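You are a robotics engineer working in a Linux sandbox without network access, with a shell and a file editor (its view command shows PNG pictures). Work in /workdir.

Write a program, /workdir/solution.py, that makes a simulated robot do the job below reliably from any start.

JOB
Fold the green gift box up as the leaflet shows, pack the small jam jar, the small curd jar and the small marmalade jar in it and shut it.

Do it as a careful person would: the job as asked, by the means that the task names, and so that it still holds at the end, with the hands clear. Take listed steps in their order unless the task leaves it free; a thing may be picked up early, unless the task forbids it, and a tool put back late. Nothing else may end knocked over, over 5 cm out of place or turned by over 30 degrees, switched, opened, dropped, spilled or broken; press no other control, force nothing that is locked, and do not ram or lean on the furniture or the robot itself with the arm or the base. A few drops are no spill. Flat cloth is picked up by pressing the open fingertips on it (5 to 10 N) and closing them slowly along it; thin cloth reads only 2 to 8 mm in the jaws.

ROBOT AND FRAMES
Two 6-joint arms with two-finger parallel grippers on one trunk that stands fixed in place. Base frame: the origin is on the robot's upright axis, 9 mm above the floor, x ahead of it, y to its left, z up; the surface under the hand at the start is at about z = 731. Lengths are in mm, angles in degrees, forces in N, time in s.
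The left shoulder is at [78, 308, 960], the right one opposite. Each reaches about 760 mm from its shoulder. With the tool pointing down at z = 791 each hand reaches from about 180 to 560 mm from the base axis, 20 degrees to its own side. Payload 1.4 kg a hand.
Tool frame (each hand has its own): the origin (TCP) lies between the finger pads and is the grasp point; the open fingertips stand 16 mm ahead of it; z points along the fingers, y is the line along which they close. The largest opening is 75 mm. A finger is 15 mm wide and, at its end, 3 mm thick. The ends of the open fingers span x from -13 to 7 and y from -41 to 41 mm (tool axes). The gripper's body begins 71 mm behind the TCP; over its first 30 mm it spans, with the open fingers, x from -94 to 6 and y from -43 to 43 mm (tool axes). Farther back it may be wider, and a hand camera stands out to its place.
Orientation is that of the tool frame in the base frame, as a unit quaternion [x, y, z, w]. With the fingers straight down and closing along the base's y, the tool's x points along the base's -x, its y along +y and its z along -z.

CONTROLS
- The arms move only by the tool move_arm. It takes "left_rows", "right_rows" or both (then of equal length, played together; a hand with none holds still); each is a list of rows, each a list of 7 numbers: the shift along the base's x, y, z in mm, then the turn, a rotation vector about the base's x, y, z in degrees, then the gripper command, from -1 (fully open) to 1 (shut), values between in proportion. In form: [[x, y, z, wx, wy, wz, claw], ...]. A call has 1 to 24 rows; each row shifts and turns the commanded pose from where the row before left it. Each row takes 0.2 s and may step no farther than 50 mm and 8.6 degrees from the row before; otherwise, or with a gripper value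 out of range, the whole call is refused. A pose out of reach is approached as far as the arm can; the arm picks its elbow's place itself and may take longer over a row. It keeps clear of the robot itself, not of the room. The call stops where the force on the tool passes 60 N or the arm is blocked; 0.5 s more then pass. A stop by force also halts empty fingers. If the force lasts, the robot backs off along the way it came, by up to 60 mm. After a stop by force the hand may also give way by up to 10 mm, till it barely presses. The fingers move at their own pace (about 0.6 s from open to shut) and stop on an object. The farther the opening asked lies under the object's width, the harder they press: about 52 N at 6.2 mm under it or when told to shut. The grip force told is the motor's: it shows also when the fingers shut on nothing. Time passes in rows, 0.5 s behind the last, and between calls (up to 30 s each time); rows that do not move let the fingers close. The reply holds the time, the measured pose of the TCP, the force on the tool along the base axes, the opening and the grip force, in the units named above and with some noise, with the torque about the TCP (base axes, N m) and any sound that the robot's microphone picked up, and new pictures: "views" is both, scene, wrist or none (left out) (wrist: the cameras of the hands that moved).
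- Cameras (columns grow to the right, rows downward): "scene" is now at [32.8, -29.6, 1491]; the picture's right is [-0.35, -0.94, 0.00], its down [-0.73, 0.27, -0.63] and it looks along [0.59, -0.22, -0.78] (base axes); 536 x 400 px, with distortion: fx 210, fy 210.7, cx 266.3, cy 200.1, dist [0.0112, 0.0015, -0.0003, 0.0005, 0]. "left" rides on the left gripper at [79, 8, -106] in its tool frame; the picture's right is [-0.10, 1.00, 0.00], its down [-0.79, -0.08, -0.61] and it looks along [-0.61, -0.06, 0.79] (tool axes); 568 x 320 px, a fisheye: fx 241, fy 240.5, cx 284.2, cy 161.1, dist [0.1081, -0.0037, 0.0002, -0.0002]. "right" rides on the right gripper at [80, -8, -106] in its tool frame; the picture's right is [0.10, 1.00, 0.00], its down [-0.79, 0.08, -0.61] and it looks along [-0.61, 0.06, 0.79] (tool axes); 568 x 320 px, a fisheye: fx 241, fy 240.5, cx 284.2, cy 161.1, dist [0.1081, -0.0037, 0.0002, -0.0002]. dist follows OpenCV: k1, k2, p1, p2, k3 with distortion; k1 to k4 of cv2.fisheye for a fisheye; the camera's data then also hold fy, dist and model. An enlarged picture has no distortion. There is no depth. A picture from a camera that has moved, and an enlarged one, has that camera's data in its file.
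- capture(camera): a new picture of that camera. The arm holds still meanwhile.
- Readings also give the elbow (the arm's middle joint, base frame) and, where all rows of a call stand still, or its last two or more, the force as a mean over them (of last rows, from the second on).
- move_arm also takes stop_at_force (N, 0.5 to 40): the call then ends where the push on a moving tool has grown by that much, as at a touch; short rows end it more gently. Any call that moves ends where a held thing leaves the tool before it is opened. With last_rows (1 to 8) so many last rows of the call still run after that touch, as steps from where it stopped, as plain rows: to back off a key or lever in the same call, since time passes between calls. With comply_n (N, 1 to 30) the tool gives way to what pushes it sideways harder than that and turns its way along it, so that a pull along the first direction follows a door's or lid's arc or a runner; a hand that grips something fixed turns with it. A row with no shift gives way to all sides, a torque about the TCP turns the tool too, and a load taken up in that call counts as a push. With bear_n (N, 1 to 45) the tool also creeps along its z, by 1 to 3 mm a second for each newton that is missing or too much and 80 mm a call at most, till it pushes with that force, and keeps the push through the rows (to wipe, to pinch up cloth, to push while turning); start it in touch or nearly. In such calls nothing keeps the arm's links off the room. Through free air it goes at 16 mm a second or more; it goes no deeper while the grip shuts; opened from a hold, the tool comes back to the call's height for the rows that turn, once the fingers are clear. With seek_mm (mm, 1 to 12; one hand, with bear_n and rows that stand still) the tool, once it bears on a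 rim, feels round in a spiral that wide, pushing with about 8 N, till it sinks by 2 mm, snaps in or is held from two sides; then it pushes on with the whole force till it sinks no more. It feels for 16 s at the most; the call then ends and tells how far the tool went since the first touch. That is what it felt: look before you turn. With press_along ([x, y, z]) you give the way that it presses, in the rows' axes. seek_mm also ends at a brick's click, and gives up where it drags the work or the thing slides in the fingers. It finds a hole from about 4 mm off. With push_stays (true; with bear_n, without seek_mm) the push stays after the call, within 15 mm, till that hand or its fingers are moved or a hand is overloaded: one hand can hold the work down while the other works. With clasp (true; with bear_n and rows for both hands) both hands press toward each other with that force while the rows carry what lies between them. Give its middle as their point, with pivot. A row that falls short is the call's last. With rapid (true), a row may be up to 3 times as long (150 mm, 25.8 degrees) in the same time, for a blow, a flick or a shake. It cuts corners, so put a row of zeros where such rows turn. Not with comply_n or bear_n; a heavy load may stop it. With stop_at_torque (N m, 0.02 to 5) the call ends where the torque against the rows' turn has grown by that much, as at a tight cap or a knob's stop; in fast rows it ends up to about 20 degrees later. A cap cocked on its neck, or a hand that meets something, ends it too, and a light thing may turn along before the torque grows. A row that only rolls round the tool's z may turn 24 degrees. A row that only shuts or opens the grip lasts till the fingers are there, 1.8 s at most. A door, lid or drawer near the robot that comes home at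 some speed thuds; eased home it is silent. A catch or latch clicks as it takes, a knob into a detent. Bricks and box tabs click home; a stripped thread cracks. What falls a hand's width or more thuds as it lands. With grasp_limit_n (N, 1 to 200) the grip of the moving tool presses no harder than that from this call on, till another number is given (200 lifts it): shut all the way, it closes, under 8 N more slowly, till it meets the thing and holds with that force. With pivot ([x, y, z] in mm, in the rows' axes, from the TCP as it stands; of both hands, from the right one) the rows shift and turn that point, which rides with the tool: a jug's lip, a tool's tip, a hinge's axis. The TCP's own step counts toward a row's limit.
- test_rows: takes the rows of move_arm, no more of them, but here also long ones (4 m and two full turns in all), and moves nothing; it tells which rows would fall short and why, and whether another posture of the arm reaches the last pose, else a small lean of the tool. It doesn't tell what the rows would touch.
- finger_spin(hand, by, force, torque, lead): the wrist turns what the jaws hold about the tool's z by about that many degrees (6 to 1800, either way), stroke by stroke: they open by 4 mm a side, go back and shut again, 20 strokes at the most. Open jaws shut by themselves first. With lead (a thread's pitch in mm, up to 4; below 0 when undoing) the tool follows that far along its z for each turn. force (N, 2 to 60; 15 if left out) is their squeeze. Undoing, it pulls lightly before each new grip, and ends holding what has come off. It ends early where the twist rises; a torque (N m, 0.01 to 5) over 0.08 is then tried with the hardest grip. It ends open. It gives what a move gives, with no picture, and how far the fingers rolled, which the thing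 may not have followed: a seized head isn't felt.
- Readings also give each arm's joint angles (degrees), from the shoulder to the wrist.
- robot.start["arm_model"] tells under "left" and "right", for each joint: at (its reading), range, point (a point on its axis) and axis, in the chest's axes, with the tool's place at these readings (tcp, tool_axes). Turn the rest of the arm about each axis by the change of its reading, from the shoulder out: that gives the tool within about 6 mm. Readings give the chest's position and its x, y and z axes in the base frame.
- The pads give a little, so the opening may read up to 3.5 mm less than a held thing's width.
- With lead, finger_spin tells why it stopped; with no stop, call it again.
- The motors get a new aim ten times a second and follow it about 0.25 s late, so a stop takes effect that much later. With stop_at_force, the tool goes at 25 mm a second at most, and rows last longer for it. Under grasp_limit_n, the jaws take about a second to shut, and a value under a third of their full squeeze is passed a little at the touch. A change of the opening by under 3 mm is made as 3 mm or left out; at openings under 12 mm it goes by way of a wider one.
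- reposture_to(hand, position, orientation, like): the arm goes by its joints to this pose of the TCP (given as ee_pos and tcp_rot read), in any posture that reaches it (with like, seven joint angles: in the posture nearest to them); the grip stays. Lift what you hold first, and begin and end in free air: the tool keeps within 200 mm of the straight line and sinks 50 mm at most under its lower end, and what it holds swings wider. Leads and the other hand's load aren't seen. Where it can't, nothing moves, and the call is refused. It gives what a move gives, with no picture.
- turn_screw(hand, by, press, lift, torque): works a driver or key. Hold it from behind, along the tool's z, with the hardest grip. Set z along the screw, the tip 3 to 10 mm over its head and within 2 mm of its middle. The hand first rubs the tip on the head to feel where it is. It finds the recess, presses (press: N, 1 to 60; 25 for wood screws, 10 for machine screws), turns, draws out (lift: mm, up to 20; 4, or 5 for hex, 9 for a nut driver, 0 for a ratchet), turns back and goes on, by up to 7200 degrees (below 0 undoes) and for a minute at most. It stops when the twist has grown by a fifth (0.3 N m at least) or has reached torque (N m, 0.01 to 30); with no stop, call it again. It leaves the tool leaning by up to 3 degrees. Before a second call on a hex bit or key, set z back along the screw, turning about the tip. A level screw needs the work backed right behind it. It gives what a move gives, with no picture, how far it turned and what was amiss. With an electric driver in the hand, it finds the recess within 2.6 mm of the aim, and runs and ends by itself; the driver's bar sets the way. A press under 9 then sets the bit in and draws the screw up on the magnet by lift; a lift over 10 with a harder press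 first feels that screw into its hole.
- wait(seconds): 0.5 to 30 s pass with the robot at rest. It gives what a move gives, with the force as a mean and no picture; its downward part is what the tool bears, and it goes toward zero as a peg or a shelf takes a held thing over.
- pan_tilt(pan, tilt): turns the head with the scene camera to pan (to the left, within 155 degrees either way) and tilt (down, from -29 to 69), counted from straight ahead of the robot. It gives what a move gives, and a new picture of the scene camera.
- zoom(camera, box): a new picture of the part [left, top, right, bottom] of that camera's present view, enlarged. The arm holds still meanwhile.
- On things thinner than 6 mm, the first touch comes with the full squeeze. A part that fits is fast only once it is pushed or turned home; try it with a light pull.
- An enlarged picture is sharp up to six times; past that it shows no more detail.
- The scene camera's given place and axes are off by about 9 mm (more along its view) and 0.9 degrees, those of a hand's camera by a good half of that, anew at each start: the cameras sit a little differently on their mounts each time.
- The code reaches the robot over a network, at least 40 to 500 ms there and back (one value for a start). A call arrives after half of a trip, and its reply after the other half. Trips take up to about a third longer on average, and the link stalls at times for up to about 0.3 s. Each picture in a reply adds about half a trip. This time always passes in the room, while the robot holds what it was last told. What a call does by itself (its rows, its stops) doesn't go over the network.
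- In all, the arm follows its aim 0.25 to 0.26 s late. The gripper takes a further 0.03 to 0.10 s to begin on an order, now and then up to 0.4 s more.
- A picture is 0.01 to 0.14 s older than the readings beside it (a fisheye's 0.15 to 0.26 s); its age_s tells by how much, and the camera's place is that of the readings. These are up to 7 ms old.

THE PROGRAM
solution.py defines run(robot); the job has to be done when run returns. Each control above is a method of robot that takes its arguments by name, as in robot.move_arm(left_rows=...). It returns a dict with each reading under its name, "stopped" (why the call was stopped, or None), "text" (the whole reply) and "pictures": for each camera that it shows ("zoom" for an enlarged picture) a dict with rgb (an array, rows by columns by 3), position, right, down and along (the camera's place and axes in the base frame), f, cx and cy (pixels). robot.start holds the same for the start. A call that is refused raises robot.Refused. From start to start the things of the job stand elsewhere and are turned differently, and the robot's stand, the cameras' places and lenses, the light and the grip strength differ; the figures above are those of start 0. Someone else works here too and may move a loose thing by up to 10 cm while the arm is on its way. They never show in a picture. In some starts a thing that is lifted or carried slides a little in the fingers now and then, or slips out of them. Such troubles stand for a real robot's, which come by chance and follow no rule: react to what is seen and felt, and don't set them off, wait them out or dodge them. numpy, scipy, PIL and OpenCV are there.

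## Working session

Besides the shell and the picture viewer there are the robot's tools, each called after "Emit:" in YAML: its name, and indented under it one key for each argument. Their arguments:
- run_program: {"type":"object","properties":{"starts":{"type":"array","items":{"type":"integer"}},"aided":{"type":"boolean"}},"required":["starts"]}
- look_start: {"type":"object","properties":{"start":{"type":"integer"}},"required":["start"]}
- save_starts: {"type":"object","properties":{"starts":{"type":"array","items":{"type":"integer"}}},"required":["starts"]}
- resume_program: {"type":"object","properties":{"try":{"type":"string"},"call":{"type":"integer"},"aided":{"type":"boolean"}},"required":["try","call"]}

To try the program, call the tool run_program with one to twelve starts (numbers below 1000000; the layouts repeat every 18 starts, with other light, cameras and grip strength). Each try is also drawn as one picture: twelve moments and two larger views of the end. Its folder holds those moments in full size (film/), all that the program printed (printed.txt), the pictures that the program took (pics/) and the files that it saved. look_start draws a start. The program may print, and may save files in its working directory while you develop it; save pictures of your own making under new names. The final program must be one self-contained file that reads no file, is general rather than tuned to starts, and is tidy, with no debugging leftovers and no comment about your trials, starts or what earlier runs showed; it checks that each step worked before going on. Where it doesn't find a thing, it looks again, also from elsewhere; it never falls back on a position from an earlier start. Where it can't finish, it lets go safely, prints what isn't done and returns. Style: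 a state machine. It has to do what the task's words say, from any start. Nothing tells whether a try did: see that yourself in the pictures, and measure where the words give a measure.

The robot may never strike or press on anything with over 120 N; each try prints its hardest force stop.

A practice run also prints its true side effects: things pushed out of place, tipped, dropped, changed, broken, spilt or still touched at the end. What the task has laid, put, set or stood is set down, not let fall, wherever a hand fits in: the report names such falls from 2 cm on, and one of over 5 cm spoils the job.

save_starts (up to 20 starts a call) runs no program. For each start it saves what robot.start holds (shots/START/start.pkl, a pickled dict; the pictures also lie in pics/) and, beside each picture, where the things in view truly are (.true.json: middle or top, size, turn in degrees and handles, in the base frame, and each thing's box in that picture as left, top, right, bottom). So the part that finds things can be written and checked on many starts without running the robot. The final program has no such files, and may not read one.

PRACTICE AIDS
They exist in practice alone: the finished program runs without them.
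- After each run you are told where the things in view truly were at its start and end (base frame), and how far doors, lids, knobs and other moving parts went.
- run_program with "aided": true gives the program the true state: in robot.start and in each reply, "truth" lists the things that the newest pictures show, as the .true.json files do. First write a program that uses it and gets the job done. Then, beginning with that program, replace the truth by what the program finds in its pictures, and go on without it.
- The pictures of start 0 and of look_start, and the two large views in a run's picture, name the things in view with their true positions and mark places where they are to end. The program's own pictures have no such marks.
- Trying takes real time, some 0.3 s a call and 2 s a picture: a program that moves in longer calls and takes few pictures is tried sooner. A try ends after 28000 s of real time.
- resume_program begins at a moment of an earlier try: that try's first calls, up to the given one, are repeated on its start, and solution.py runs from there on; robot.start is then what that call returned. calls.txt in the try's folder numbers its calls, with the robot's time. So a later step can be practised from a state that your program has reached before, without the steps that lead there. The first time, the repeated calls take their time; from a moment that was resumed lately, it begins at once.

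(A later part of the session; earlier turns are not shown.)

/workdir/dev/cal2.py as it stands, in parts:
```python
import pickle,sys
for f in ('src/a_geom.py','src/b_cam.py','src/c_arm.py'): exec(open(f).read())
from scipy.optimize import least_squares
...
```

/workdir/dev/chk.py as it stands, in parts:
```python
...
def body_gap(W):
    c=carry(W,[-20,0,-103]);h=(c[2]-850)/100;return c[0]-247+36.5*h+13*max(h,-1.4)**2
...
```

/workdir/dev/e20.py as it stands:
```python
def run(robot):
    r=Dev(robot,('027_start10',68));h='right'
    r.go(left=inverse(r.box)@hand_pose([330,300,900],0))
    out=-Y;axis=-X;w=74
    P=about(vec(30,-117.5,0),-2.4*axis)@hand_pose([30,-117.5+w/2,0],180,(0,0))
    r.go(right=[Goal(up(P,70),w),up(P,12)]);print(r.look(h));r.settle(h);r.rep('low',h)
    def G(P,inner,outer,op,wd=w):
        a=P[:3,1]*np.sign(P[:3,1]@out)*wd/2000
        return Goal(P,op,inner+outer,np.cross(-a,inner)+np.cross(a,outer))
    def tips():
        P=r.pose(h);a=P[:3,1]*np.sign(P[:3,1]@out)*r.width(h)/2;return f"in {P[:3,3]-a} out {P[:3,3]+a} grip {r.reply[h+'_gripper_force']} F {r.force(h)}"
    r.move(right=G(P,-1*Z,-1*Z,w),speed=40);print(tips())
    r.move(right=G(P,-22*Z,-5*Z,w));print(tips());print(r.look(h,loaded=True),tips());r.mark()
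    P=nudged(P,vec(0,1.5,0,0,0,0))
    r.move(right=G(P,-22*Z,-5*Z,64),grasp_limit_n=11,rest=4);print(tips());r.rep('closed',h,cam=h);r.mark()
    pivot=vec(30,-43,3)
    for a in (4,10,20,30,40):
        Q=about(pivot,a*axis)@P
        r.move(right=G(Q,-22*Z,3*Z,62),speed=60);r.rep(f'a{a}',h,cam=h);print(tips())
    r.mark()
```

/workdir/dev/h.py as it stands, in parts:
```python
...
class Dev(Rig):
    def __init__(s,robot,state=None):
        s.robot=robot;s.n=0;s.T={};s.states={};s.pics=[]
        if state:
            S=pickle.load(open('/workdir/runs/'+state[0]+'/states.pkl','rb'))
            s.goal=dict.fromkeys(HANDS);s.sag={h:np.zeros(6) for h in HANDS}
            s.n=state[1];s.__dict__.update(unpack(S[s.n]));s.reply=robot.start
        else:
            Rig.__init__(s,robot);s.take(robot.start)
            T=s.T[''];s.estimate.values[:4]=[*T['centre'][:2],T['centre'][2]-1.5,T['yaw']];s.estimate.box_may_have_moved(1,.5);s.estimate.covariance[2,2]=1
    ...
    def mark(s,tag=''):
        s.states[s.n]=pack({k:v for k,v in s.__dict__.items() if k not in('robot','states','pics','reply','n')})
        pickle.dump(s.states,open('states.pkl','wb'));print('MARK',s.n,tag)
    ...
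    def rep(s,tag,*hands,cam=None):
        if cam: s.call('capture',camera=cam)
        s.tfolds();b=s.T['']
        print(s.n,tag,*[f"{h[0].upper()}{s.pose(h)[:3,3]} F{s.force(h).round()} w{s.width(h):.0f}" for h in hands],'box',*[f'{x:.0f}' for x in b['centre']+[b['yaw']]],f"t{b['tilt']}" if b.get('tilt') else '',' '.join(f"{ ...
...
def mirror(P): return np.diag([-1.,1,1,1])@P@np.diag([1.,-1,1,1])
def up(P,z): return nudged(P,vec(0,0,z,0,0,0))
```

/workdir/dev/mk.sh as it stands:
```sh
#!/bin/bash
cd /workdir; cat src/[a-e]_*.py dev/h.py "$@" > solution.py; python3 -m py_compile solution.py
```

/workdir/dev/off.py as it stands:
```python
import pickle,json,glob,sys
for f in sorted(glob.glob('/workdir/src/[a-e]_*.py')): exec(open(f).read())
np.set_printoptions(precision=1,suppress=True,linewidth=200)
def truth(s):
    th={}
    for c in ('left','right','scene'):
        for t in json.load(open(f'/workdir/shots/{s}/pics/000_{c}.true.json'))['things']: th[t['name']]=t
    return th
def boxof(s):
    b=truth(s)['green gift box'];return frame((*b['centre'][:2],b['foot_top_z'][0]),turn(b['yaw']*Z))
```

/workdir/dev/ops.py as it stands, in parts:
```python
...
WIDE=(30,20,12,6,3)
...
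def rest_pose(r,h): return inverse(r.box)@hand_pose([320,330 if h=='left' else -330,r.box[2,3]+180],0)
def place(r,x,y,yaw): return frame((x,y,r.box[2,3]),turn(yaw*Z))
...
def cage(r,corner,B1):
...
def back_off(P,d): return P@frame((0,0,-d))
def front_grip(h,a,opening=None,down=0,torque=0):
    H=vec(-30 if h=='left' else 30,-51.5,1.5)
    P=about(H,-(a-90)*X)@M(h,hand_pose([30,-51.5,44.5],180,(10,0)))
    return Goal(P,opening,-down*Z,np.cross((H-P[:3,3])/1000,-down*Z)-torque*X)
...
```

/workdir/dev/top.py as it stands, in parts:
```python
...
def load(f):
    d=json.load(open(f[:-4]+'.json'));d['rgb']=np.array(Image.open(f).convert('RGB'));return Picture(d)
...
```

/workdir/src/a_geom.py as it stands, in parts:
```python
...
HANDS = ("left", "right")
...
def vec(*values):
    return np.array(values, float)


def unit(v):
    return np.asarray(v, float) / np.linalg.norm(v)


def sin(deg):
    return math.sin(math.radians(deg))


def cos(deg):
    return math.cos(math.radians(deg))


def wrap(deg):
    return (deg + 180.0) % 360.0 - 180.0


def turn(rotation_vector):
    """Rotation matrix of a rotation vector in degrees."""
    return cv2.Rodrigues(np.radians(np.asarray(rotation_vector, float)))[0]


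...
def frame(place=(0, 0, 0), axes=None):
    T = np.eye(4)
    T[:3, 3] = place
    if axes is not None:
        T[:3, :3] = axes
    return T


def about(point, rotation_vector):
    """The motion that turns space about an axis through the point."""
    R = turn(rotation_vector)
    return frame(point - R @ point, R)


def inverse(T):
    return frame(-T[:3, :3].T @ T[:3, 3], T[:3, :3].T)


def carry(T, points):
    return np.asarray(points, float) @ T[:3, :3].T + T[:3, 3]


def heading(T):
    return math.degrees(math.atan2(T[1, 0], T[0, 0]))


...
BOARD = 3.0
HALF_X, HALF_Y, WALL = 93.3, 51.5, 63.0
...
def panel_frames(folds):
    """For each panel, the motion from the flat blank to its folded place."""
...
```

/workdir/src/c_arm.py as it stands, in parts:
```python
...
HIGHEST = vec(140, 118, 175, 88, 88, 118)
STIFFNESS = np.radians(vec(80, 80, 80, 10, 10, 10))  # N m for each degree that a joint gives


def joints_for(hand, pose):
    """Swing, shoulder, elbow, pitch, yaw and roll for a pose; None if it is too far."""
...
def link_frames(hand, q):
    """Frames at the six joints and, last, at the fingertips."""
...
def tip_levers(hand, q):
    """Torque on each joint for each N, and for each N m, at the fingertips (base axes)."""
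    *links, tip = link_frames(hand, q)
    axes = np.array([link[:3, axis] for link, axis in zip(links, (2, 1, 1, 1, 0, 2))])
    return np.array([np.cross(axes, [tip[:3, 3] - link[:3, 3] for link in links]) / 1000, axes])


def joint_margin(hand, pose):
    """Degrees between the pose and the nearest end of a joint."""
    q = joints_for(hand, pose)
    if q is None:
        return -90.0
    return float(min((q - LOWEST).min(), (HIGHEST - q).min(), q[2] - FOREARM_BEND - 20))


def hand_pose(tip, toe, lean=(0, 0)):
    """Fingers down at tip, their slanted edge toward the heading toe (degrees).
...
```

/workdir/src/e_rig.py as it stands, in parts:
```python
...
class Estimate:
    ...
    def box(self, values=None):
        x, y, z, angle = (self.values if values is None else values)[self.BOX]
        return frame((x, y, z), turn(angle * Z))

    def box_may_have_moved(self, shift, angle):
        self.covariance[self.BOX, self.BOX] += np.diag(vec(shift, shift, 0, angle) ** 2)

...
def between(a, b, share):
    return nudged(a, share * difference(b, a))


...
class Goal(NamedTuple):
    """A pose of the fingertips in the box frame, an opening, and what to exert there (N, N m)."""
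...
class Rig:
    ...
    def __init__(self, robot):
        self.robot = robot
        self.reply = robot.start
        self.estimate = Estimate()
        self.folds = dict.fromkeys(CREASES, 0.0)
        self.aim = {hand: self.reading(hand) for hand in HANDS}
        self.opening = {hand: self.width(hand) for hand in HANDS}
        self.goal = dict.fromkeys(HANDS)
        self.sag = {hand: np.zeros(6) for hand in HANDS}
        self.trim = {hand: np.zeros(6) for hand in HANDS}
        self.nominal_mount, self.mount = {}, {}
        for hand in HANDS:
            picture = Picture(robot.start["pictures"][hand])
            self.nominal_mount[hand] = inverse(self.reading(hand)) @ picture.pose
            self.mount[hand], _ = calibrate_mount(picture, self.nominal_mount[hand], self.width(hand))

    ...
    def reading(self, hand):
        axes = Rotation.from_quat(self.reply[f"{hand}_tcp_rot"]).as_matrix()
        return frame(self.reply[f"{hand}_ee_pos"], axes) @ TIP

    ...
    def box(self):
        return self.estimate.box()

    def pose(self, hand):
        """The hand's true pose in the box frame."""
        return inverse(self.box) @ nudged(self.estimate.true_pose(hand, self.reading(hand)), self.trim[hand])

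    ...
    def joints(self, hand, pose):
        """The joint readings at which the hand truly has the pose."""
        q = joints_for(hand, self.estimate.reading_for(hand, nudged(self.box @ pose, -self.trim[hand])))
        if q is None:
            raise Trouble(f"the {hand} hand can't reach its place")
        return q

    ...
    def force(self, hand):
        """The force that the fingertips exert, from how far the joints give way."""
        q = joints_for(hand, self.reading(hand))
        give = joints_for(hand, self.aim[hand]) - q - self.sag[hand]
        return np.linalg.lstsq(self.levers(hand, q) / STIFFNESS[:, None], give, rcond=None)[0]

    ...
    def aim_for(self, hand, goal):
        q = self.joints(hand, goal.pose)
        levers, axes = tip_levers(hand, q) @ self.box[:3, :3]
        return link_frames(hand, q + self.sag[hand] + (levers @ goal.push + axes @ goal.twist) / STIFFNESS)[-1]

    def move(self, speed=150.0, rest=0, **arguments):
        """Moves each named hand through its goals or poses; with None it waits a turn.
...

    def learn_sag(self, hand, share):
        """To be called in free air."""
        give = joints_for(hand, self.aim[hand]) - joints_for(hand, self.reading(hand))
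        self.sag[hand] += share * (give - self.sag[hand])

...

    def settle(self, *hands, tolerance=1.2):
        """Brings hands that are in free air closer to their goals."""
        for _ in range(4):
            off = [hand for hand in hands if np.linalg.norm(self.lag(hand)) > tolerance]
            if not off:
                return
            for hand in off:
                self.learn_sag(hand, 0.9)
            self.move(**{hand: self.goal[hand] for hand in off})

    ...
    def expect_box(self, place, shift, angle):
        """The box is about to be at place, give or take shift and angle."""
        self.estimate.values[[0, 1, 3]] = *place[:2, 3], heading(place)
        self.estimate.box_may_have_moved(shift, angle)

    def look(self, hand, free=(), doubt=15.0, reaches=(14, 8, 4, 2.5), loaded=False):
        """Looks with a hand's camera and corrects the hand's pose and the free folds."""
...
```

```bash
cd /workdir && cat > dev/sag2.py <<'EOF'
exec(open('/workdir/dev/off.py').read())
from scipy.optimize import least_squares
np.set_printoptions(precision=2,suppress=True,linewidth=200)
def tip(h,q): return link_frames(h,q)[-1][:3,3]
for s in (4,7,12):
    log=pickle.load(open(f'/workdir/runs/036_start{s}/log.pkl','rb'))
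    for h in HANDS:
        L=[l for l in log if l[0]==h]
        def pred(p):
            out=[]
            for i in range(1,len(L)):
                q=L[i-1][4]
                for a in (L[i][2],L[i][3]): q=np.clip(q,a-p[:6]-p[6:],a-p[:6]+p[6:])
                out.append(q)
            return np.array(out)
        Q=np.array([l[4] for l in L[1:]])
        p=least_squares(lambda p:(pred(p)-Q).ravel(),np.r_[np.zeros(6),np.full(6,.25)]).x
        def err(p): return np.array([tip(h,a)-tip(h,b) for a,b in zip(pred(p),Q)])
        print(s,h,p,'\n    fit',np.sqrt((err(p)**2).mean(0)),'generic',np.sqrt((err(np.r_[np.zeros(6),.15,.33,.29,.22,.22,.2])**2).mean(0)),'none',np.sqrt((err(np.zeros(12))**2).mean(0)), 'max none',abs(err(np.zeros(12))).max(0))
        if s==4 and h=='left':
            for i in range(1,25): print('     ',L[i][4].round(),'d',L[i][3]-L[i][1],'give',L[i][3]-L[i][4])
EOF
python3 dev/sag2.py
```

```text
4 left [-0.02  0.12 -0.38  0.27  0.03  0.02  0.12  0.33  0.31  0.25  0.37  0.25] 
    fit [1.01 0.75 1.03] generic [1.16 0.82 1.45] none [1.33 0.95 2.14] max none [3.2  2.06 6.29]
      [ 12.  13. 127.  22.  45.   3.] d [-0.84  0.67  2.88 -4.35 -0.25 -1.13] give [-0.26  0.08  0.09  0.13  0.13 -0.1 ]
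      [ 13.  14. 128.  21.  45.   4.] d [ 1.03  1.34  0.29 -0.66  0.3   1.39] give [0.02 0.17 0.   0.15 0.39 0.27]
      [-14.  27.  83.  69.  -7.  -3.] d [-26.84  12.85 -45.22  48.36 -52.65  -8.27] give [-0.14  0.65 -0.81  0.73 -0.32 -0.44]
      [-13.  25.  85.  69.  -7.  -3.] d [ 0.74 -2.85  3.09 -0.34  0.01  0.75] give [ 0.08 -0.46  0.11  0.18 -0.31 -0.06]
      [-14.  24.  86.  69.  -7.  -3.] d [-0.75 -0.47  0.17  0.41 -0.01 -0.76] give [-0.14 -0.32  0.07  0.24 -0.3  -0.3 ]
      [-21.   3. 123.  54. -30. -82.] d [ -7.66 -21.38  37.19 -15.15 -22.33 -78.82] give [-0.42 -0.37  0.21  0.2  -0.49 -0.63]
      [-20.   3. 123.  52. -30. -80.] d [ 2.38  0.59  0.54 -2.51  0.03  2.75] give [ 0.13  0.14  0.2  -0.18 -0.1   0.11]
      [-23.   3. 123.  54. -30. -83.] d [-3.36 -0.34  0.04  2.24 -0.02 -3.88] give [-0.04 -0.18  0.17 -0.02 -0.12 -0.27]
      [ 11.  25. 106.  79.  47.  -8.] d [ 33.36  22.87 -18.42  25.66  77.28  75.69] give [-0.03  0.61 -0.53  0.42  0.49  0.19]
      [ 12.  27. 105.  80.  47.  -7.] d [ 1.4   1.73 -1.05  0.6  -0.73  1.75] give [ 0.26  0.73 -0.52  0.64 -0.16  0.59]
      [ 13.  27. 104.  82.  46.  -5.] d [ 1.42 -0.23 -0.46  1.93 -0.76  1.72] give [ 0.2   0.51 -0.29  0.56 -0.14  0.49]
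      [-16.  22. 104.  61.  22. -13.] d [-29.18  -5.46   1.   -21.27 -23.81  -8.53] give [-0.13 -0.37  0.1  -0.13 -0.31 -0.18]
      [-15.  21. 106.  61.  22. -13.] d [ 0.33 -1.36  1.65 -0.16 -0.04  0.36] give [-0.03 -0.38  0.28 -0.33 -0.36  0.14]
      [-15.  22. 105.  61.  22. -13.] d [-0.03  1.81 -1.97  0.15  0.   -0.03] give [-0.06  0.26 -0.41  0.07 -0.38  0.07]
      [-32.  18. 103.  59.  -3.   4.] d [-16.94  -4.44  -1.18  -2.35 -24.68  17.17] give [ 0.02 -0.24  0.1  -0.19 -0.05  0.46]
      [-34.  16. 104.  59.  -3.   3.] d [-1.56 -1.66  0.98  0.75 -0.01 -1.56] give [-0.05 -0.07 -0.17  0.21 -0.21  0.03]
      [-31.  15. 108.  57.  -3.   5.] d [ 2.8  -1.24  3.7  -2.6   0.02  2.8 ] give [ 0.1  -0.07 -0.03 -0.32 -0.18  0.3 ]
      [ 7. 34. 96. 46. 54. 21.] d [ 37.93  19.44 -12.71 -10.92  57.39  15.49] give [ 0.15  0.42 -0.51  0.28  0.51  0.31]
      [ 6. 34. 92. 49. 54. 20.] d [-0.58 -0.58 -3.25  3.01 -0.05 -1.  ] give [-0.07 -0.13 -0.4   0.3   0.51  0.  ]
      [ 8. 32. 93. 51. 54. 23.] d [ 1.65 -1.51  1.38  2.46  0.12  2.85] give [ 0.2  -0.16  0.02  0.46  0.6   0.43]
      [-22.  -6. 131.  19.  12.  25.] d [-30.07 -38.32  38.19 -32.11 -43.53   1.9 ] give [-0.43 -0.08  0.12 -0.08 -0.64  0.02]
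      [-19.  -7. 130.  22.  12.  27.] d [ 2.88 -0.74 -1.27  2.51  1.66  2.41] give [-0.03 -0.14 -0.37  0.15  0.42  0.16]
      [-15.  -6. 131.  21.  15.  31.] d [ 4.1   0.92  1.36 -1.44  2.32  3.49] give [-0.1   0.4   0.05 -0.21  0.27  0.  ]
      [  6.  -6. 139.  10.  23.  -5.] d [ 21.42   0.2    7.37 -10.04   8.4  -36.36] give [ 0.04  0.21 -0.02 -0.09  0.25 -0.48]
4 right [ 0.05  0.33 -0.36  0.03 -0.02  0.14  0.14  0.39  0.36  0.25  0.26  0.22] 
    fit [1.02 0.68 1.22] generic [1.54 0.75 1.26] none [1.51 1.12 1.75] max none [3.47 3.07 4.74]
7 left [-0.05 -0.03 -0.02  0.06  0.12 -0.16  0.15  0.38  0.37  0.29  0.23  0.18] 
    fit [0.71 0.57 0.7 ] generic [0.63 0.92 0.73] none [0.95 1.54 1.58] max none [2.05 2.86 6.19]
7 right [ 0.06  0.14 -0.32  0.12 -0.02  0.01  0.18  0.35  0.26  0.3   0.26  0.22] 
    fit [0.79 0.64 1.02] generic [0.9  0.84 1.11] none [1.18 1.24 1.56] max none [2.8  3.02 4.08]
12 left [ 0.08 -0.13  0.05 -0.    0.16 -0.07  0.18  0.28  0.32  0.26  0.31  0.22] 
    fit [0.82 0.82 0.79] generic [0.79 0.78 0.95] none [1.11 1.15 2.06] max none [2.43 2.95 6.23]
12 right [-0.02  0.21 -0.28  0.07  0.04 -0.04  0.16  0.3   0.31  0.24  0.23  0.22] 
    fit [0.81 0.69 1.07] generic [1.22 0.67 0.94] none [1.33 1.08 1.68] max none [2.84 3.19 4.  ]
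```

```bash
cd /workdir && python3 - <<'EOF'
s=open('src/e_rig.py').read()
s=s.replace('''        self.sag = {hand: np.zeros(6) for hand in HANDS}
''','''        self.wanted = {hand: joints_for(hand, self.aim[hand]) for hand in HANDS}
        self.lead = {hand: np.zeros(6) for hand in HANDS}
''')
s=s.replace("give = joints_for(hand, self.aim[hand]) - q - self.sag[hand]","give = joints_for(hand, self.aim[hand]) - q")
s=s.replace('''        q = self.joints(hand, goal.pose)
        levers, axes = tip_levers(hand, q) @ self.box[:3, :3]
        return link_frames(hand, q + self.sag[hand] + (levers @ goal.push + axes @ goal.twist) / STIFFNESS)[-1]
''','''        """What to command so that the soft joints, led by their friction, meet the goal."""
        q = self.joints(hand, goal.pose)
        step, self.wanted[hand] = q - self.wanted[hand], q
        self.lead[hand] += np.minimum(abs(step), 1) * (np.sign(step) * FRICTION - self.lead[hand])
        levers, axes = tip_levers(hand, q) @ self.box[:3, :3]
        return link_frames(hand, q + self.lead[hand] + (levers @ goal.push + axes @ goal.twist) / STIFFNESS)[-1]
''')
a=s.index("    def learn_sag");b=s.index("    def settle")
s=s[:a]+s[b:]
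s=s.replace('''                self.learn_sag(hand, 0.9)
''','''                self.wanted[hand] = self.joints(hand, self.goal[hand].pose)
                self.lead[hand] += self.wanted[hand] - joints_for(hand, self.reading(hand))
''')
open('src/e_rig.py','w').write(s)
s=open('src/c_arm.py').read()
s=s.replace("for each degree that a joint gives\n","for each degree that a joint gives\nFRICTION = vec(0.15, 0.33, 0.3, 0.25, 0.25, 0.2)  # degrees that a joint trails its aim\n")
open('src/c_arm.py','w').write(s)
s=open('dev/h.py').read()
s=s.replace("s.sag={h:np.zeros(6) for h in HANDS}","s.lead={h:np.zeros(6) for h in HANDS}")
s=s.replace("s.reply=robot.start\n","s.reply=robot.start\n            if not hasattr(s,'wanted'): s.wanted={h:joints_for(h,s.aim[h]) for h in HANDS}\n",1)
open('dev/h.py','w').write(s)
EOF
sed -i 's/r\.go(/r.move(/g' dev/ops.py
cat >> dev/chk.py <<'EOF'
def places(tag,items,xs=(360,400,440,480),ys=(-100,-50,0,50,100),yaws=range(-210,31,15),z=740):
    """items: list of (hand,pose). prints per yaw the best (x,y) and its score"""
    out=[]
    for yaw in yaws:
        best=(-999,)
        for x in xs:
            for y in ys:
                B=frame((x,y,z),turn(yaw*Z));sc=min(min(joint_margin(h,B@P),body_gap(B@P)-15) for h,P in items)
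                if sc>best[0]: best=(sc,x,y)
        if best[0]>0: out.append(f'{yaw}:{best[0]:.0f}@{best[1]},{best[2]}')
    print(tag,' '.join(out))
def M(hand,P): return P if hand=='right' else mirror(P)
def pointing(tip,axis,camera):
    """hand at tip whose wrist lies along axis from it, camera side toward camera"""
    z=-unit(axis);x=unit(camera-z*(camera@z));return frame(tip,np.column_stack([x,np.cross(z,x),z]))
EOF
cat > /tmp/a.py <<'EOF'
exec(open('/workdir/dev/chk.py').read())
def fg(h,a,u=30,tilt=10,toe=180,r=38):
    H=vec(0,-51.5,1.5)
    return about(H,-(a-90)*X)@M(h,hand_pose([u,-51.5,1.5+r],toe,(tilt,0)))
for toe in (180,0):
  for tilt in (0,15,30):
    print('toe',toe,'tilt',tilt)
    places(' L 28..115',[('left',fg('left',a,tilt=tilt,toe=toe)) for a in (28,60,90,115)])
    places(' R 62..158',[('right',fg('right',a,tilt=tilt,toe=toe)) for a in (62,90,125,158)])
    places(' R 28..158',[('right',fg('right',a,tilt=tilt,toe=toe)) for a in (28,62,90,125,158)])
EOF
python3 /tmp/a.py
```

```text
toe 180 tilt 0
 L 28..115 -60:7@440,50 -45:20@440,100
 R 62..158 -180:6@360,-100 -165:18@360,-100 -150:20@360,-50
 R 28..158 
toe 180 tilt 15
 L 28..115 -90:2@480,100 -75:15@480,100 -60:28@480,100 -45:25@480,100 -30:20@480,100
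 R 62..158 -195:0@400,-100 -180:22@360,-100 -165:25@360,-50 -150:21@480,-100 -135:21@400,0
 R 28..158 -150:20@480,-100 -135:0@440,0
toe 180 tilt 30
 L 28..115 -90:6@480,0 -75:21@480,-50 -60:23@480,-100 -45:28@480,100 -30:22@480,100 -15:11@440,100
 R 62..158 -180:21@480,-100 -165:32@480,-50 -150:30@440,50 -135:22@440,100 -120:10@400,0
 R 28..158 -165:11@440,-100 -150:21@440,-50 -135:19@480,50
toe 0 tilt 0
 L 28..115 -195:18@360,50 -180:22@360,100 -165:18@360,100 -150:16@360,100 -135:8@400,100 -90:0@480,100
 R 62..158 
 R 28..158 
toe 0 tilt 15
 L 28..115 -165:1@360,100 -150:4@360,100 -135:10@360,100 -120:4@400,100
 R 62..158 
 R 28..158 
toe 0 tilt 30
 L 28..115 -135:3@360,100 -120:5@400,100 -105:1@440,100
 R 62..158 
 R 28..158 
```

```bash
cd /workdir && cat > /tmp/a.py <<'EOF'
exec(open('/workdir/dev/chk.py').read())
F=vec(0,-51.5,1.5)
def fg(h,a,u=30,tilt=10,toe=180,r=38):
    return about(F,-(a-90)*X)@M(h,hand_pose([u,-51.5,1.5+r],toe,(tilt,0)))
def push(b,t,e,cam,u=0,side=0):
    p=carry(about(F,b*X)@panel_frames({'back':t})['back'],[u,106,-2])
    return pointing(p,vec(sin(side),cos(e)*cos(side),sin(e)*cos(side)),cam*X)
path=[(45,0,28,10),(45,45,70,35),(30,90,55,60),(10,125,40,75),(0,160,28,80)]
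for toe in (180,0):
  for cam in (1,-1):
    for side in (0,25):
      print('toe',toe,'cam',cam,'side',side)
      places('   ',[('left',fg('left',a,0,0,toe)) for b,t,a,e in path+[(0,0,80,0)]]+[('right',push(b,t,e,cam,0,side)) for b,t,a,e in path],ys=(-100,-50,0,50,100,150))
EOF
python3 /tmp/a.py
```

```text
toe 180 cam 1 side 0
    -165:0@360,-50
toe 180 cam 1 side 25
    -165:6@360,-100 -150:7@440,-50
toe 180 cam -1 side 0
    
toe 180 cam -1 side 25
    
toe 0 cam 1 side 0
    -210:2@360,-100 -195:21@400,0 -180:25@360,100 -165:11@360,100
toe 0 cam 1 side 25
    -195:2@400,150 -180:22@480,50 -165:27@440,100 -150:22@400,150 -135:10@400,150
toe 0 cam -1 side 0
    -195:2@400,150
toe 0 cam -1 side 25
    -195:2@400,150
```

```bash
cd /workdir && tail -n 12 dev/e19.py dev/e20.py dev/e21.py dev/e22.py; cat > /tmp/a.py <<'EOF'
exec(open('/workdir/dev/chk.py').read())
F=vec(0,-51.5,1.5)
def fg(h,a,u=30,tilt=10,toe=180,r=38):
    return about(F,-(a-90)*X)@M(h,hand_pose([u,-51.5,1.5+r],toe,(tilt,0)))
def crack(u,top=55,w=74):
    out=-Y;axis=np.cross(out,Z);edge=vec(u,-114.4,0);P=about(edge+3*out,-2.4*axis)@hand_pose(edge+(3-w/2)*out,180)
    pivot=edge-(w-3)*out+3*Z
    return [('right',about(pivot,b*axis)@P) for b in (0,25,top)]+[('right',frame((0,0,70))@P)]
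for u in (-40,40):
  places(f'crack {u}',crack(u))
  for tilt in (10,20,30):
    places(f'  all {tilt}',crack(u)+[('right',fg('right',a,tilt=tilt)@frame((0,0,-d))) for a,d in ((28,40),(28,0),(62,0),(90,0),(140,0))],yaws=range(-180,-110,7),xs=(380,400,420,440,460),ys=(-150,-100,-50,0,50))
EOF
python3 /tmp/a.py
```

```text
==> dev/e19.py <==
def run(robot):
    r=Dev(robot,('027_start10',68))
    pin(r,'left',mirror(hand_pose([25,25,4],180,(20,12))),30);r.mark()
    crack(r,'right','front',(30,-114.4),-Y,180,(10,-8),45,(6,14,24,34,44))
    r.mark()

==> dev/e20.py <==
        return Goal(P,op,inner+outer,np.cross(-a,inner)+np.cross(a,outer))
    def tips():
        P=r.pose(h);a=P[:3,1]*np.sign(P[:3,1]@out)*r.width(h)/2;return f"in {P[:3,3]-a} out {P[:3,3]+a} grip {r.reply[h+'_gripper_force']} F {r.force(h)}"
    r.move(right=G(P,-1*Z,-1*Z,w),speed=40);print(tips())
    r.move(right=G(P,-22*Z,-5*Z,w));print(tips());print(r.look(h,loaded=True),tips());r.mark()
    P=nudged(P,vec(0,1.5,0,0,0,0))
    r.move(right=G(P,-22*Z,-5*Z,64),grasp_limit_n=11,rest=4);print(tips());r.rep('closed',h,cam=h);r.mark()
    pivot=vec(30,-43,3)
    for a in (4,10,20,30,40):
        Q=about(pivot,a*axis)@P
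        r.move(right=G(Q,-22*Z,3*Z,62),speed=60);r.rep(f'a{a}',h,cam=h);print(tips())
    r.mark()

==> dev/e21.py <==
def run(robot):
    r=Dev(robot,('030_start10',85))
    r.go(left=rest_pose(r,'left'))
    crack(r,'right','front',(40,-114.4),-Y,180,55)
    r.folds['front']=25;print(r.look('right',free=['front']),r.folds['front']);r.rep('free','right');r.mark()

==> dev/e22.py <==
def run(robot):
    r=Dev(robot,('032_start10',99))
    r.go(right=rest_pose(r,'right'))
    fold_front(r,'left',place(r,400,20,-25),place(r,400,0,-90))
    r.move(left=Goal(r.pose('left'),30),rest=2);r.rep('open','left',cam='left')
crack -40 -210:21@360,-100 -195:20@360,-100 -180:21@360,-100 -165:24@360,-100 -150:27@360,-100 -135:15@360,-50
  all 10 -152:5@420,-150
  all 20 -159:10@440,-150
  all 30 -166:12@420,-150 -159:14@440,-150
crack 40 -210:28@360,-100 -195:30@360,-100 -180:33@360,-100 -165:36@360,-100 -150:36@360,-100 -135:22@360,-100 -120:11@360,-50
  all 10 -152:6@460,-150 -145:15@440,-150 -138:2@460,-50
  all 20 -159:11@460,-150 -152:20@460,-150 -145:15@460,-50 -138:2@460,-50
  all 30 -166:16@460,-150 -159:22@460,-150 -152:19@460,-150 -145:3@460,-150
```

```bash
cd /workdir && grep -h "cage(" dev/e*.py | head -4; python3 - <<'EOF'
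s=open('dev/ops.py').read()
s=s[:s.index("def front_grip")]
s+='''F=vec(0,-HALF_Y,BOARD/2)
def pointing(tip,axis,camera):
    z=-unit(axis);x=unit(camera-z*(camera@z));return frame(tip,np.column_stack([x,np.cross(z,x),z]))
def grip_pose(h,a,u,tilt,toe): return about(F,-(a-90)*X)@M(h,hand_pose([u,-HALF_Y,39.5],toe,(tilt,0)))
def holding(P,down=0,torque=0,push=0*Z):
    H=vec(P[0,3],*F[1:]);f=push-down*Z
    return Goal(P,None,f,np.cross((H-P[:3,3])/1000,f)-torque*X)
def pinch(r,h,grip,least=42):
    a=r.folds['front'];P=grip_pose(h,max(a,least),*grip);P[:3,3]=grip_pose(h,a,*grip)[:3,3]
    r.move(**{h:[Goal(up(back_off(P,45),50),26),back_off(P,45)]});print(r.look(h,free=['front'],doubt=5),r.folds['front'])
    a=r.folds['front'];P=grip_pose(h,max(a,least),*grip);P[:3,3]=grip_pose(h,a,*grip)[:3,3]
    r.move(**{h:back_off(P,35)});r.settle(h)
    r.move(**{h:P},speed=80);r.rep('at',h,cam=h)
    r.move(**{h:Goal(grip_pose(h,max(a,least),*grip),0)},grasp_limit_n=200,rest=3);r.rep('pinched',h,cam=h)
def let_go(r,h):
    P=r.pose(h);r.move(**{h:[P,Goal(P,30)]},rest=1);r.move(**{h:[back_off(P,45),up(back_off(P,45),50)]})
def slide(r,h,goal,B1):
    B0=r.box;n=math.ceil(max(abs(wrap(heading(B1)-heading(B0)))/20,np.linalg.norm(B1[:3,3]-B0[:3,3])/100))
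    r.move(**{h:[goal._replace(pose=inverse(B0)@between(B0,B1,(i+1)/n)@goal.pose) for i in range(n)]},speed=120)
    r.expect_box(B1,5,2);r.goal[h]=goal
def fold_front(r,h,top=145):
    g=(30,20,180);pinch(r,h,g)
    r.move(**{h:[holding(grip_pose(h,b,*g),6,.002*b) for b in np.linspace(50,top,8)]},speed=100);r.rep('over',h,cam=h)
    a=.6*(top-16)
    r.move(**{h:[holding(grip_pose(h,b,*g),4,.004*(b-a)) for b in np.linspace(top-10,a,5)]},speed=100);r.folds['front']=a
    let_go(r,h);r.estimate.box_may_have_moved(6,2);print(r.look(h,free=['front'],doubt=5,reaches=WIDE),r.folds['front'],r.box[:3,3],heading(r.box));r.rep('front',h)
'''
open('dev/ops.py','w').write(s)
EOF
cat > dev/e24.py <<'EOF'
def run(robot):
    r=Dev(robot,('030_start10',85))
    cage(r,{'left':(-137.3,52.2),'right':(137.3,-52.2)},place(r,440,-120,-147))
    r.move(left=rest_pose(r,'left'));r.mark()
    crack(r,'right','front',(40,-114.4),-Y,180,55)
    r.folds['front']=25;r.estimate.box_may_have_moved(5,2);print(r.look('right',free=['front'],reaches=WIDE),r.folds['front']);r.rep('free','right');r.mark()
    fold_front(r,'right');r.move(right=rest_pose(r,'right'));r.mark()
EOF
dev/mk.sh dev/ops.py dev/e24.py && python3 dev/dry.py
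```

```text
  ~~ cage 88 [-151.   66.   -0.] [151. -66.  -0.] l.cam:table 8, l.cam:front 5, l.cam:lfe 5
  ~~ cage 89 [-142.   57.   -0.] [142. -57.  -0.] l.cam:table 10
  ~~ cage 90 [-132.   77.   -0.] [149. -48.  -0.] l.cam:table 5, l.cam:front 2, l.cam:lfe 2
  ~~ cage 91 [-120.   97.   -0.] [155. -39.  -0.] l.cam:table -6, l.cam:bottom 0, l.cam:front 0, l.cam:lfe 0, l.cam:lo 1
  ~~ cage 92 [-109.  116.   -0.] [160. -30.  -0.] l.cam:table -16, l.cam:bottom 0, l.cam:front 0, l.cam:lfe 0, l.cam:lo 0
  ~~ cage 93 [-98. 136.  -0.] [166. -21.  -0.] l.cam:table -28, l.cam:bottom 0, l.cam:front 0, l.cam:lfe 0, l.cam:lo 0
  ~~ cage 94 [-98. 136.  -0.] [166. -21.  -0.] l.cam:table -28, l.cam:bottom 0, l.cam:front 2, l.cam:lfe 5, l.cam:lo 0
  ~~ relax 95 [-98. 136.  -0.] [166. -21.  -0.] l.cam:table -28, l.cam:bottom 0, l.cam:front 2, l.cam:lfe 5, l.cam:lo 0
  ~~ cage 96 [-98. 136. 100.] [166. -21. 100.] l.cam:table -24, l.cam:bottom 0, l.cam:front 0, l.cam:lfe 2, l.cam:lo 0
MARK 100 
MARK 112 
  ~~ pinch 115 [ 30. -86.  17.] r.f+:front 4
  ~~ pinch 117 [ 30. -80.  27.] r.f+:front 0
  ~~ let_go 122 [ 30. -60.  39.] r.f+:front 0, r.f-:front 0
MARK 126 
calls to 126
```

```bash
cd /workdir && sed -i "s/{'left':(-137.3,52.2),'right':(137.3,-52.2)}/{'left':(-137.3,-52.2),'right':(137.3,52.2)}/" dev/e24.py && dev/mk.sh dev/ops.py dev/e24.py && python3 dev/dry.py
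```

```text
MARK 100 
MARK 112 
  ~~ pinch 115 [ 30. -86.  17.] r.f+:front 4
  ~~ pinch 117 [ 30. -80.  27.] r.f+:front 0
  ~~ let_go 122 [ 30. -60.  39.] r.f+:front 0, r.f-:front 0
MARK 126 
calls to 126
```

Emit:
resume_program:
  try: "030_start10"
  call: 85
  aided: true

```text
start 10: the program crashed; ended at 142 s after 22 calls; force stops 1, the hardest at 60 N; side effects: preserves box is still touched; picture: runs/037_start10/film.png
truly, at the start (base frame, mm): green gift box middle [378.0, 13.0, 750.0], turned -66.0 degrees; small jam jar middle [547.0, 221.0, 768.0], turned -179.0 degrees; green gift box inside top [381.0, 14.0, 751.0], turned -66.0 degrees; small curd jar middle [448.0, 307.0, 768.0], turned 30.0 degrees; small marmalade jar middle [609.0, -188.0, 768.0], turned 60.0 degrees; green gift box right front ear middle [350.0, -124.0, 750.0], turned to -0.0 degrees (shut 90.0, open 0.0); green gift box front wall middle [302.0, -22.0, 750.0], turned to 0.0 degrees (shut 90.0, open 0.0); green gift box right outer wall middle [429.0, -101.0, 750.0], turned to -0.0 degrees (shut 90.0, open 0.0); green gift box right wall top middle [444.0, -133.0, 750.0], turned to -0.0 degrees (shut 90.0, open 0.0); green gift box right inner wall middle [458.0, -164.0, 750.0], turned to -0.0 degrees (shut 90.0, open 0.0); green gift box right back ear middle [498.0, -56.0, 750.0], turned to 0.0 degrees (shut 90.0, open 0.0); green gift box left front ear middle [257.0, 81.0, 750.0], turned to -0.0 degrees (shut 90.0, open 0.0); green gift box back wall middle [454.0, 47.0, 750.0], turned to -0.0 degrees (shut 90.0, open 0.0); green gift box left outer wall middle [326.0, 126.0, 750.0], turned to -0.0 degrees (shut 90.0, open 0.0); green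 gift box left wall top middle [312.0, 158.0, 750.0], turned to -0.0 degrees (shut 90.0, open 0.0); green gift box left back ear middle [406.0, 149.0, 750.0], turned to 0.0 degrees (shut 90.0, open 0.0)
truly, at the end (base frame, mm): green gift box middle [434.0, -74.0, 750.0], turned -143.0 degrees; small jam jar middle [500.0, 449.0, 768.0], turned -150.0 degrees; green gift box inside top [436.0, -77.0, 751.0], turned -143.0 degrees; small curd jar middle [418.0, 444.0, 768.0], turned 31.0 degrees; small marmalade jar middle [460.0, -416.0, 768.0], turned -8.0 degrees; green gift box front wall middle [384.0, -8.0, 750.0], turned to 0.0 degrees (shut 90.0, open 0.0); green gift box right front ear middle [295.0, -77.0, 750.0], turned to 0.0 degrees (shut 90.0, open 0.0); green gift box right outer wall middle [334.0, -149.0, 750.0], turned to 0.0 degrees (shut 90.0, open 0.0); green gift box right wall top middle [307.0, -170.0, 750.0], turned to 0.0 degrees (shut 90.0, open 0.0); green gift box left front ear middle [474.0, 59.0, 750.0], turned to 0.3 degrees (shut 90.0, open 0.0); green gift box back wall middle [484.0, -140.0, 750.0], turned to -0.0 degrees (shut 90.0, open 0.0); green gift box right inner wall middle [280.0, -191.0, 750.0], turned to 0.0 degrees (shut 90.0, open 0.0); green gift box right back ear middle [394.0, -207.0, 750.0], turned to 0.5 degrees (shut 90.0, open 0.0); green gift box left outer wall middle [534.0, 2.0, 750.0], turned to 0.1 degrees (shut 90.0, open 0.0); green gift box left wall top middle [561.0, 23.0, 750.0], turned to 0.1 degrees (shut 90.0, open 0.0); green gift box left back ear middle [573.0, -71.0, 750.0], turned to 0.0 degrees (shut 90.0, open 0.0)
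truly, parts that move: green gift box right front ear turns from 90 (shut) to 0 (open) degrees: -0 at the start, -0 to -0 on the way, 0 at the end; green gift box front wall turns from 90 (shut) to 0 (open) degrees: 0 at the start, 0 to 0 on the way, 0 at the end; green gift box right outer wall turns from 90 (shut) to 0 (open) degrees: -0 at the start, -0 to -0 on the way, 0 at the end; green gift box right wall top turns from 90 (shut) to 0 (open) degrees: -0 at the start, -0 to -0 on the way, 0 at the end; green gift box right inner wall turns from 90 (shut) to 0 (open) degrees: -0 at the start, -0 to -0 on the way, 0 at the end; green gift box right back ear turns from 90 (shut) to 0 (open) degrees: 0 at the start, 0 to 0.5 on the way, 0.5 at the end; green gift box left front ear turns from 90 (shut) to 0 (open) degrees: -0 at the start, -0 to 0.3 on the way, 0.3 at the end; green gift box back wall turns from 90 (shut) to 0 (open) degrees: -0 at the start, -0 to -0 on the way, -0 at the end
[224, 277] [237, 389]
  lag [ 2.5  7.1 -0.6] [ 4.7  5.  -1.3] push [ 0.2  0.4 -1.5] [ 0.4  0.6 -1.5]
  lag [-0.9 -6.3 -3.9] [-10.5  -2.4   0.3] push [ 0.1  0.1 -1.5] [-0.3  0.1 -1.5]
  lag [-0.9 -3.9 -5.3] [ 5.6 -6.4 -1.1] push [ 0.1 -0.2 -1.5] [-0.1 -0.4 -1.5]
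  lag [-2.3 -2.6 -5.5] [-10.6   5.3  -0.2] push [-0.1 -0.4 -1.5] [-0.7 -0.1 -1.5]
  lag [ 0.2 -0.9 -5.4] [ 8.7 -6.8 -0.9] push [-0.1 -0.4 -1.5] [-0.3 -0.5 -1.5]
  lag [ 2.2  0.5 -5.4] [-9.8 12.1 -1. ] push [ 0.1 -0.4 -1.5] [-0.7  0.4 -1.5]
[224, 224] [289, 412] [433.7 -74.1 748.5] -142.8135255557655
100 caged box 434 -74 750 -143  
MARK 101 
[133, 230]
  ! 107 stopped in row 3 (right hand): the force on the tool passed its limit at 60 N (the readings are from after the stop); the commanded pose is now the measured one stops so far: 1, the hardest at 60 N | stopped in row 3 (right hand): the force on the tool passed its limit at 60 N (the readings are from after the stop); the commanded pose is now the measured one
Traceback (most recent call last):
  File "solution.py", line 830, in run
    crack(r,'right','front',(40,-114.4),-Y,180,55)
    ~~~~~^^^^^^^^^^^^^^^^^^^^^^^^^^^^^^^^^^^^^^^^^
  File "solution.py", line 789, in crack
    r.move(**{h:[G(P,-Z,-Z,w),G(P,-32*Z-2*out,-4*Z,w)]},speed=100);print(tips())
    ~~~~~~^^^^^^^^^^^^^^^^^^^^^^^^^^^^^^^^^^^^^^^^^^^^^^^^^^^^^^^^
  File "solution.py", line 719, in move
    return Rig.move(s,**a)
           ~~~~~~~~^^^^^^^
  File "solution.py", line 639, in move
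    raise Trouble(f"a move was stopped: {reply['stopped'] or 'out of reach'}")
<run_path>.Trouble: a move was stopped: stopped in row 3 (right hand): the force on the tool passed its limit at 60 N (the readings are from after the stop); the commanded pose is now the measured one
```

```bash
cd /workdir && ls runs/037_start10 runs/037_start10/film | head -40; tail -n 8 runs/037_start10/calls.txt | cut -c1-700; cat runs/032_start10/printed.txt | head -20
```

```text
runs/037_start10:
calls.txt
film
film.png
pics
printed.txt
solution.py
states.pkl

runs/037_start10/film:
00_115s.png
01_115s.png
02_121s.png
03_121s.png
04_121s.png
05_129s.png
06_129s.png
07_137s.png
08_137s.png
09_137s.png
10_142s.png
11_142s.png
100 131.0 s capture
101 134.6 s move_arm
102 137.4 s move_arm
103 137.7 s capture
104 138.8 s move_arm
105 139.8 s move_arm
106 140.8 s move_arm
107 142.1 s move_arm
[134, 227]
in [ 46.6 -41.9  -5.6] out [  46.3 -115.5   -8.4] grip 0.0 w 73.6 F [  0.4  -3.  -32.4]
in [ 45.5 -41.5  -5.5] out [  45.2 -112.5   -8.6] grip 16.6 w 71.0 F [  0.3  -0.1 -32.5]
in [ 43.7 -40.8  -1.2] out [  43.3 -111.     6.1] grip 17.0 w 70.6 F [ -0.   -2.  -28.2]
in [ 41.3 -39.2  -0.3] out [  41.2 -104.    24.2] grip 17.2 w 69.3 F [ -0.6  -1.1 -28.2]
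in [ 40.9 -45.9  -0.2] out [ 41.1 -94.7  36.1] grip 11.0 w 60.9 F [ -0.5   1.3 -26.9]
in [ 40.5 -45.9  -1. ] out [ 41.2 -82.7  45. ] grip 16.6 w 58.9 F [ -0.7   3.3 -27. ]
96 cracked R[ 40.9 -64.3  22. ] F[ -1.   3. -27.] w59 box 428 -53 750 -138  front=55
[214, 268] 26.199935861150983
99 free R[ 39.4 -78.9  96.5] F[-0. -0.  1.] w75 box 428 -54 750 -138  front=26
MARK 99 
```

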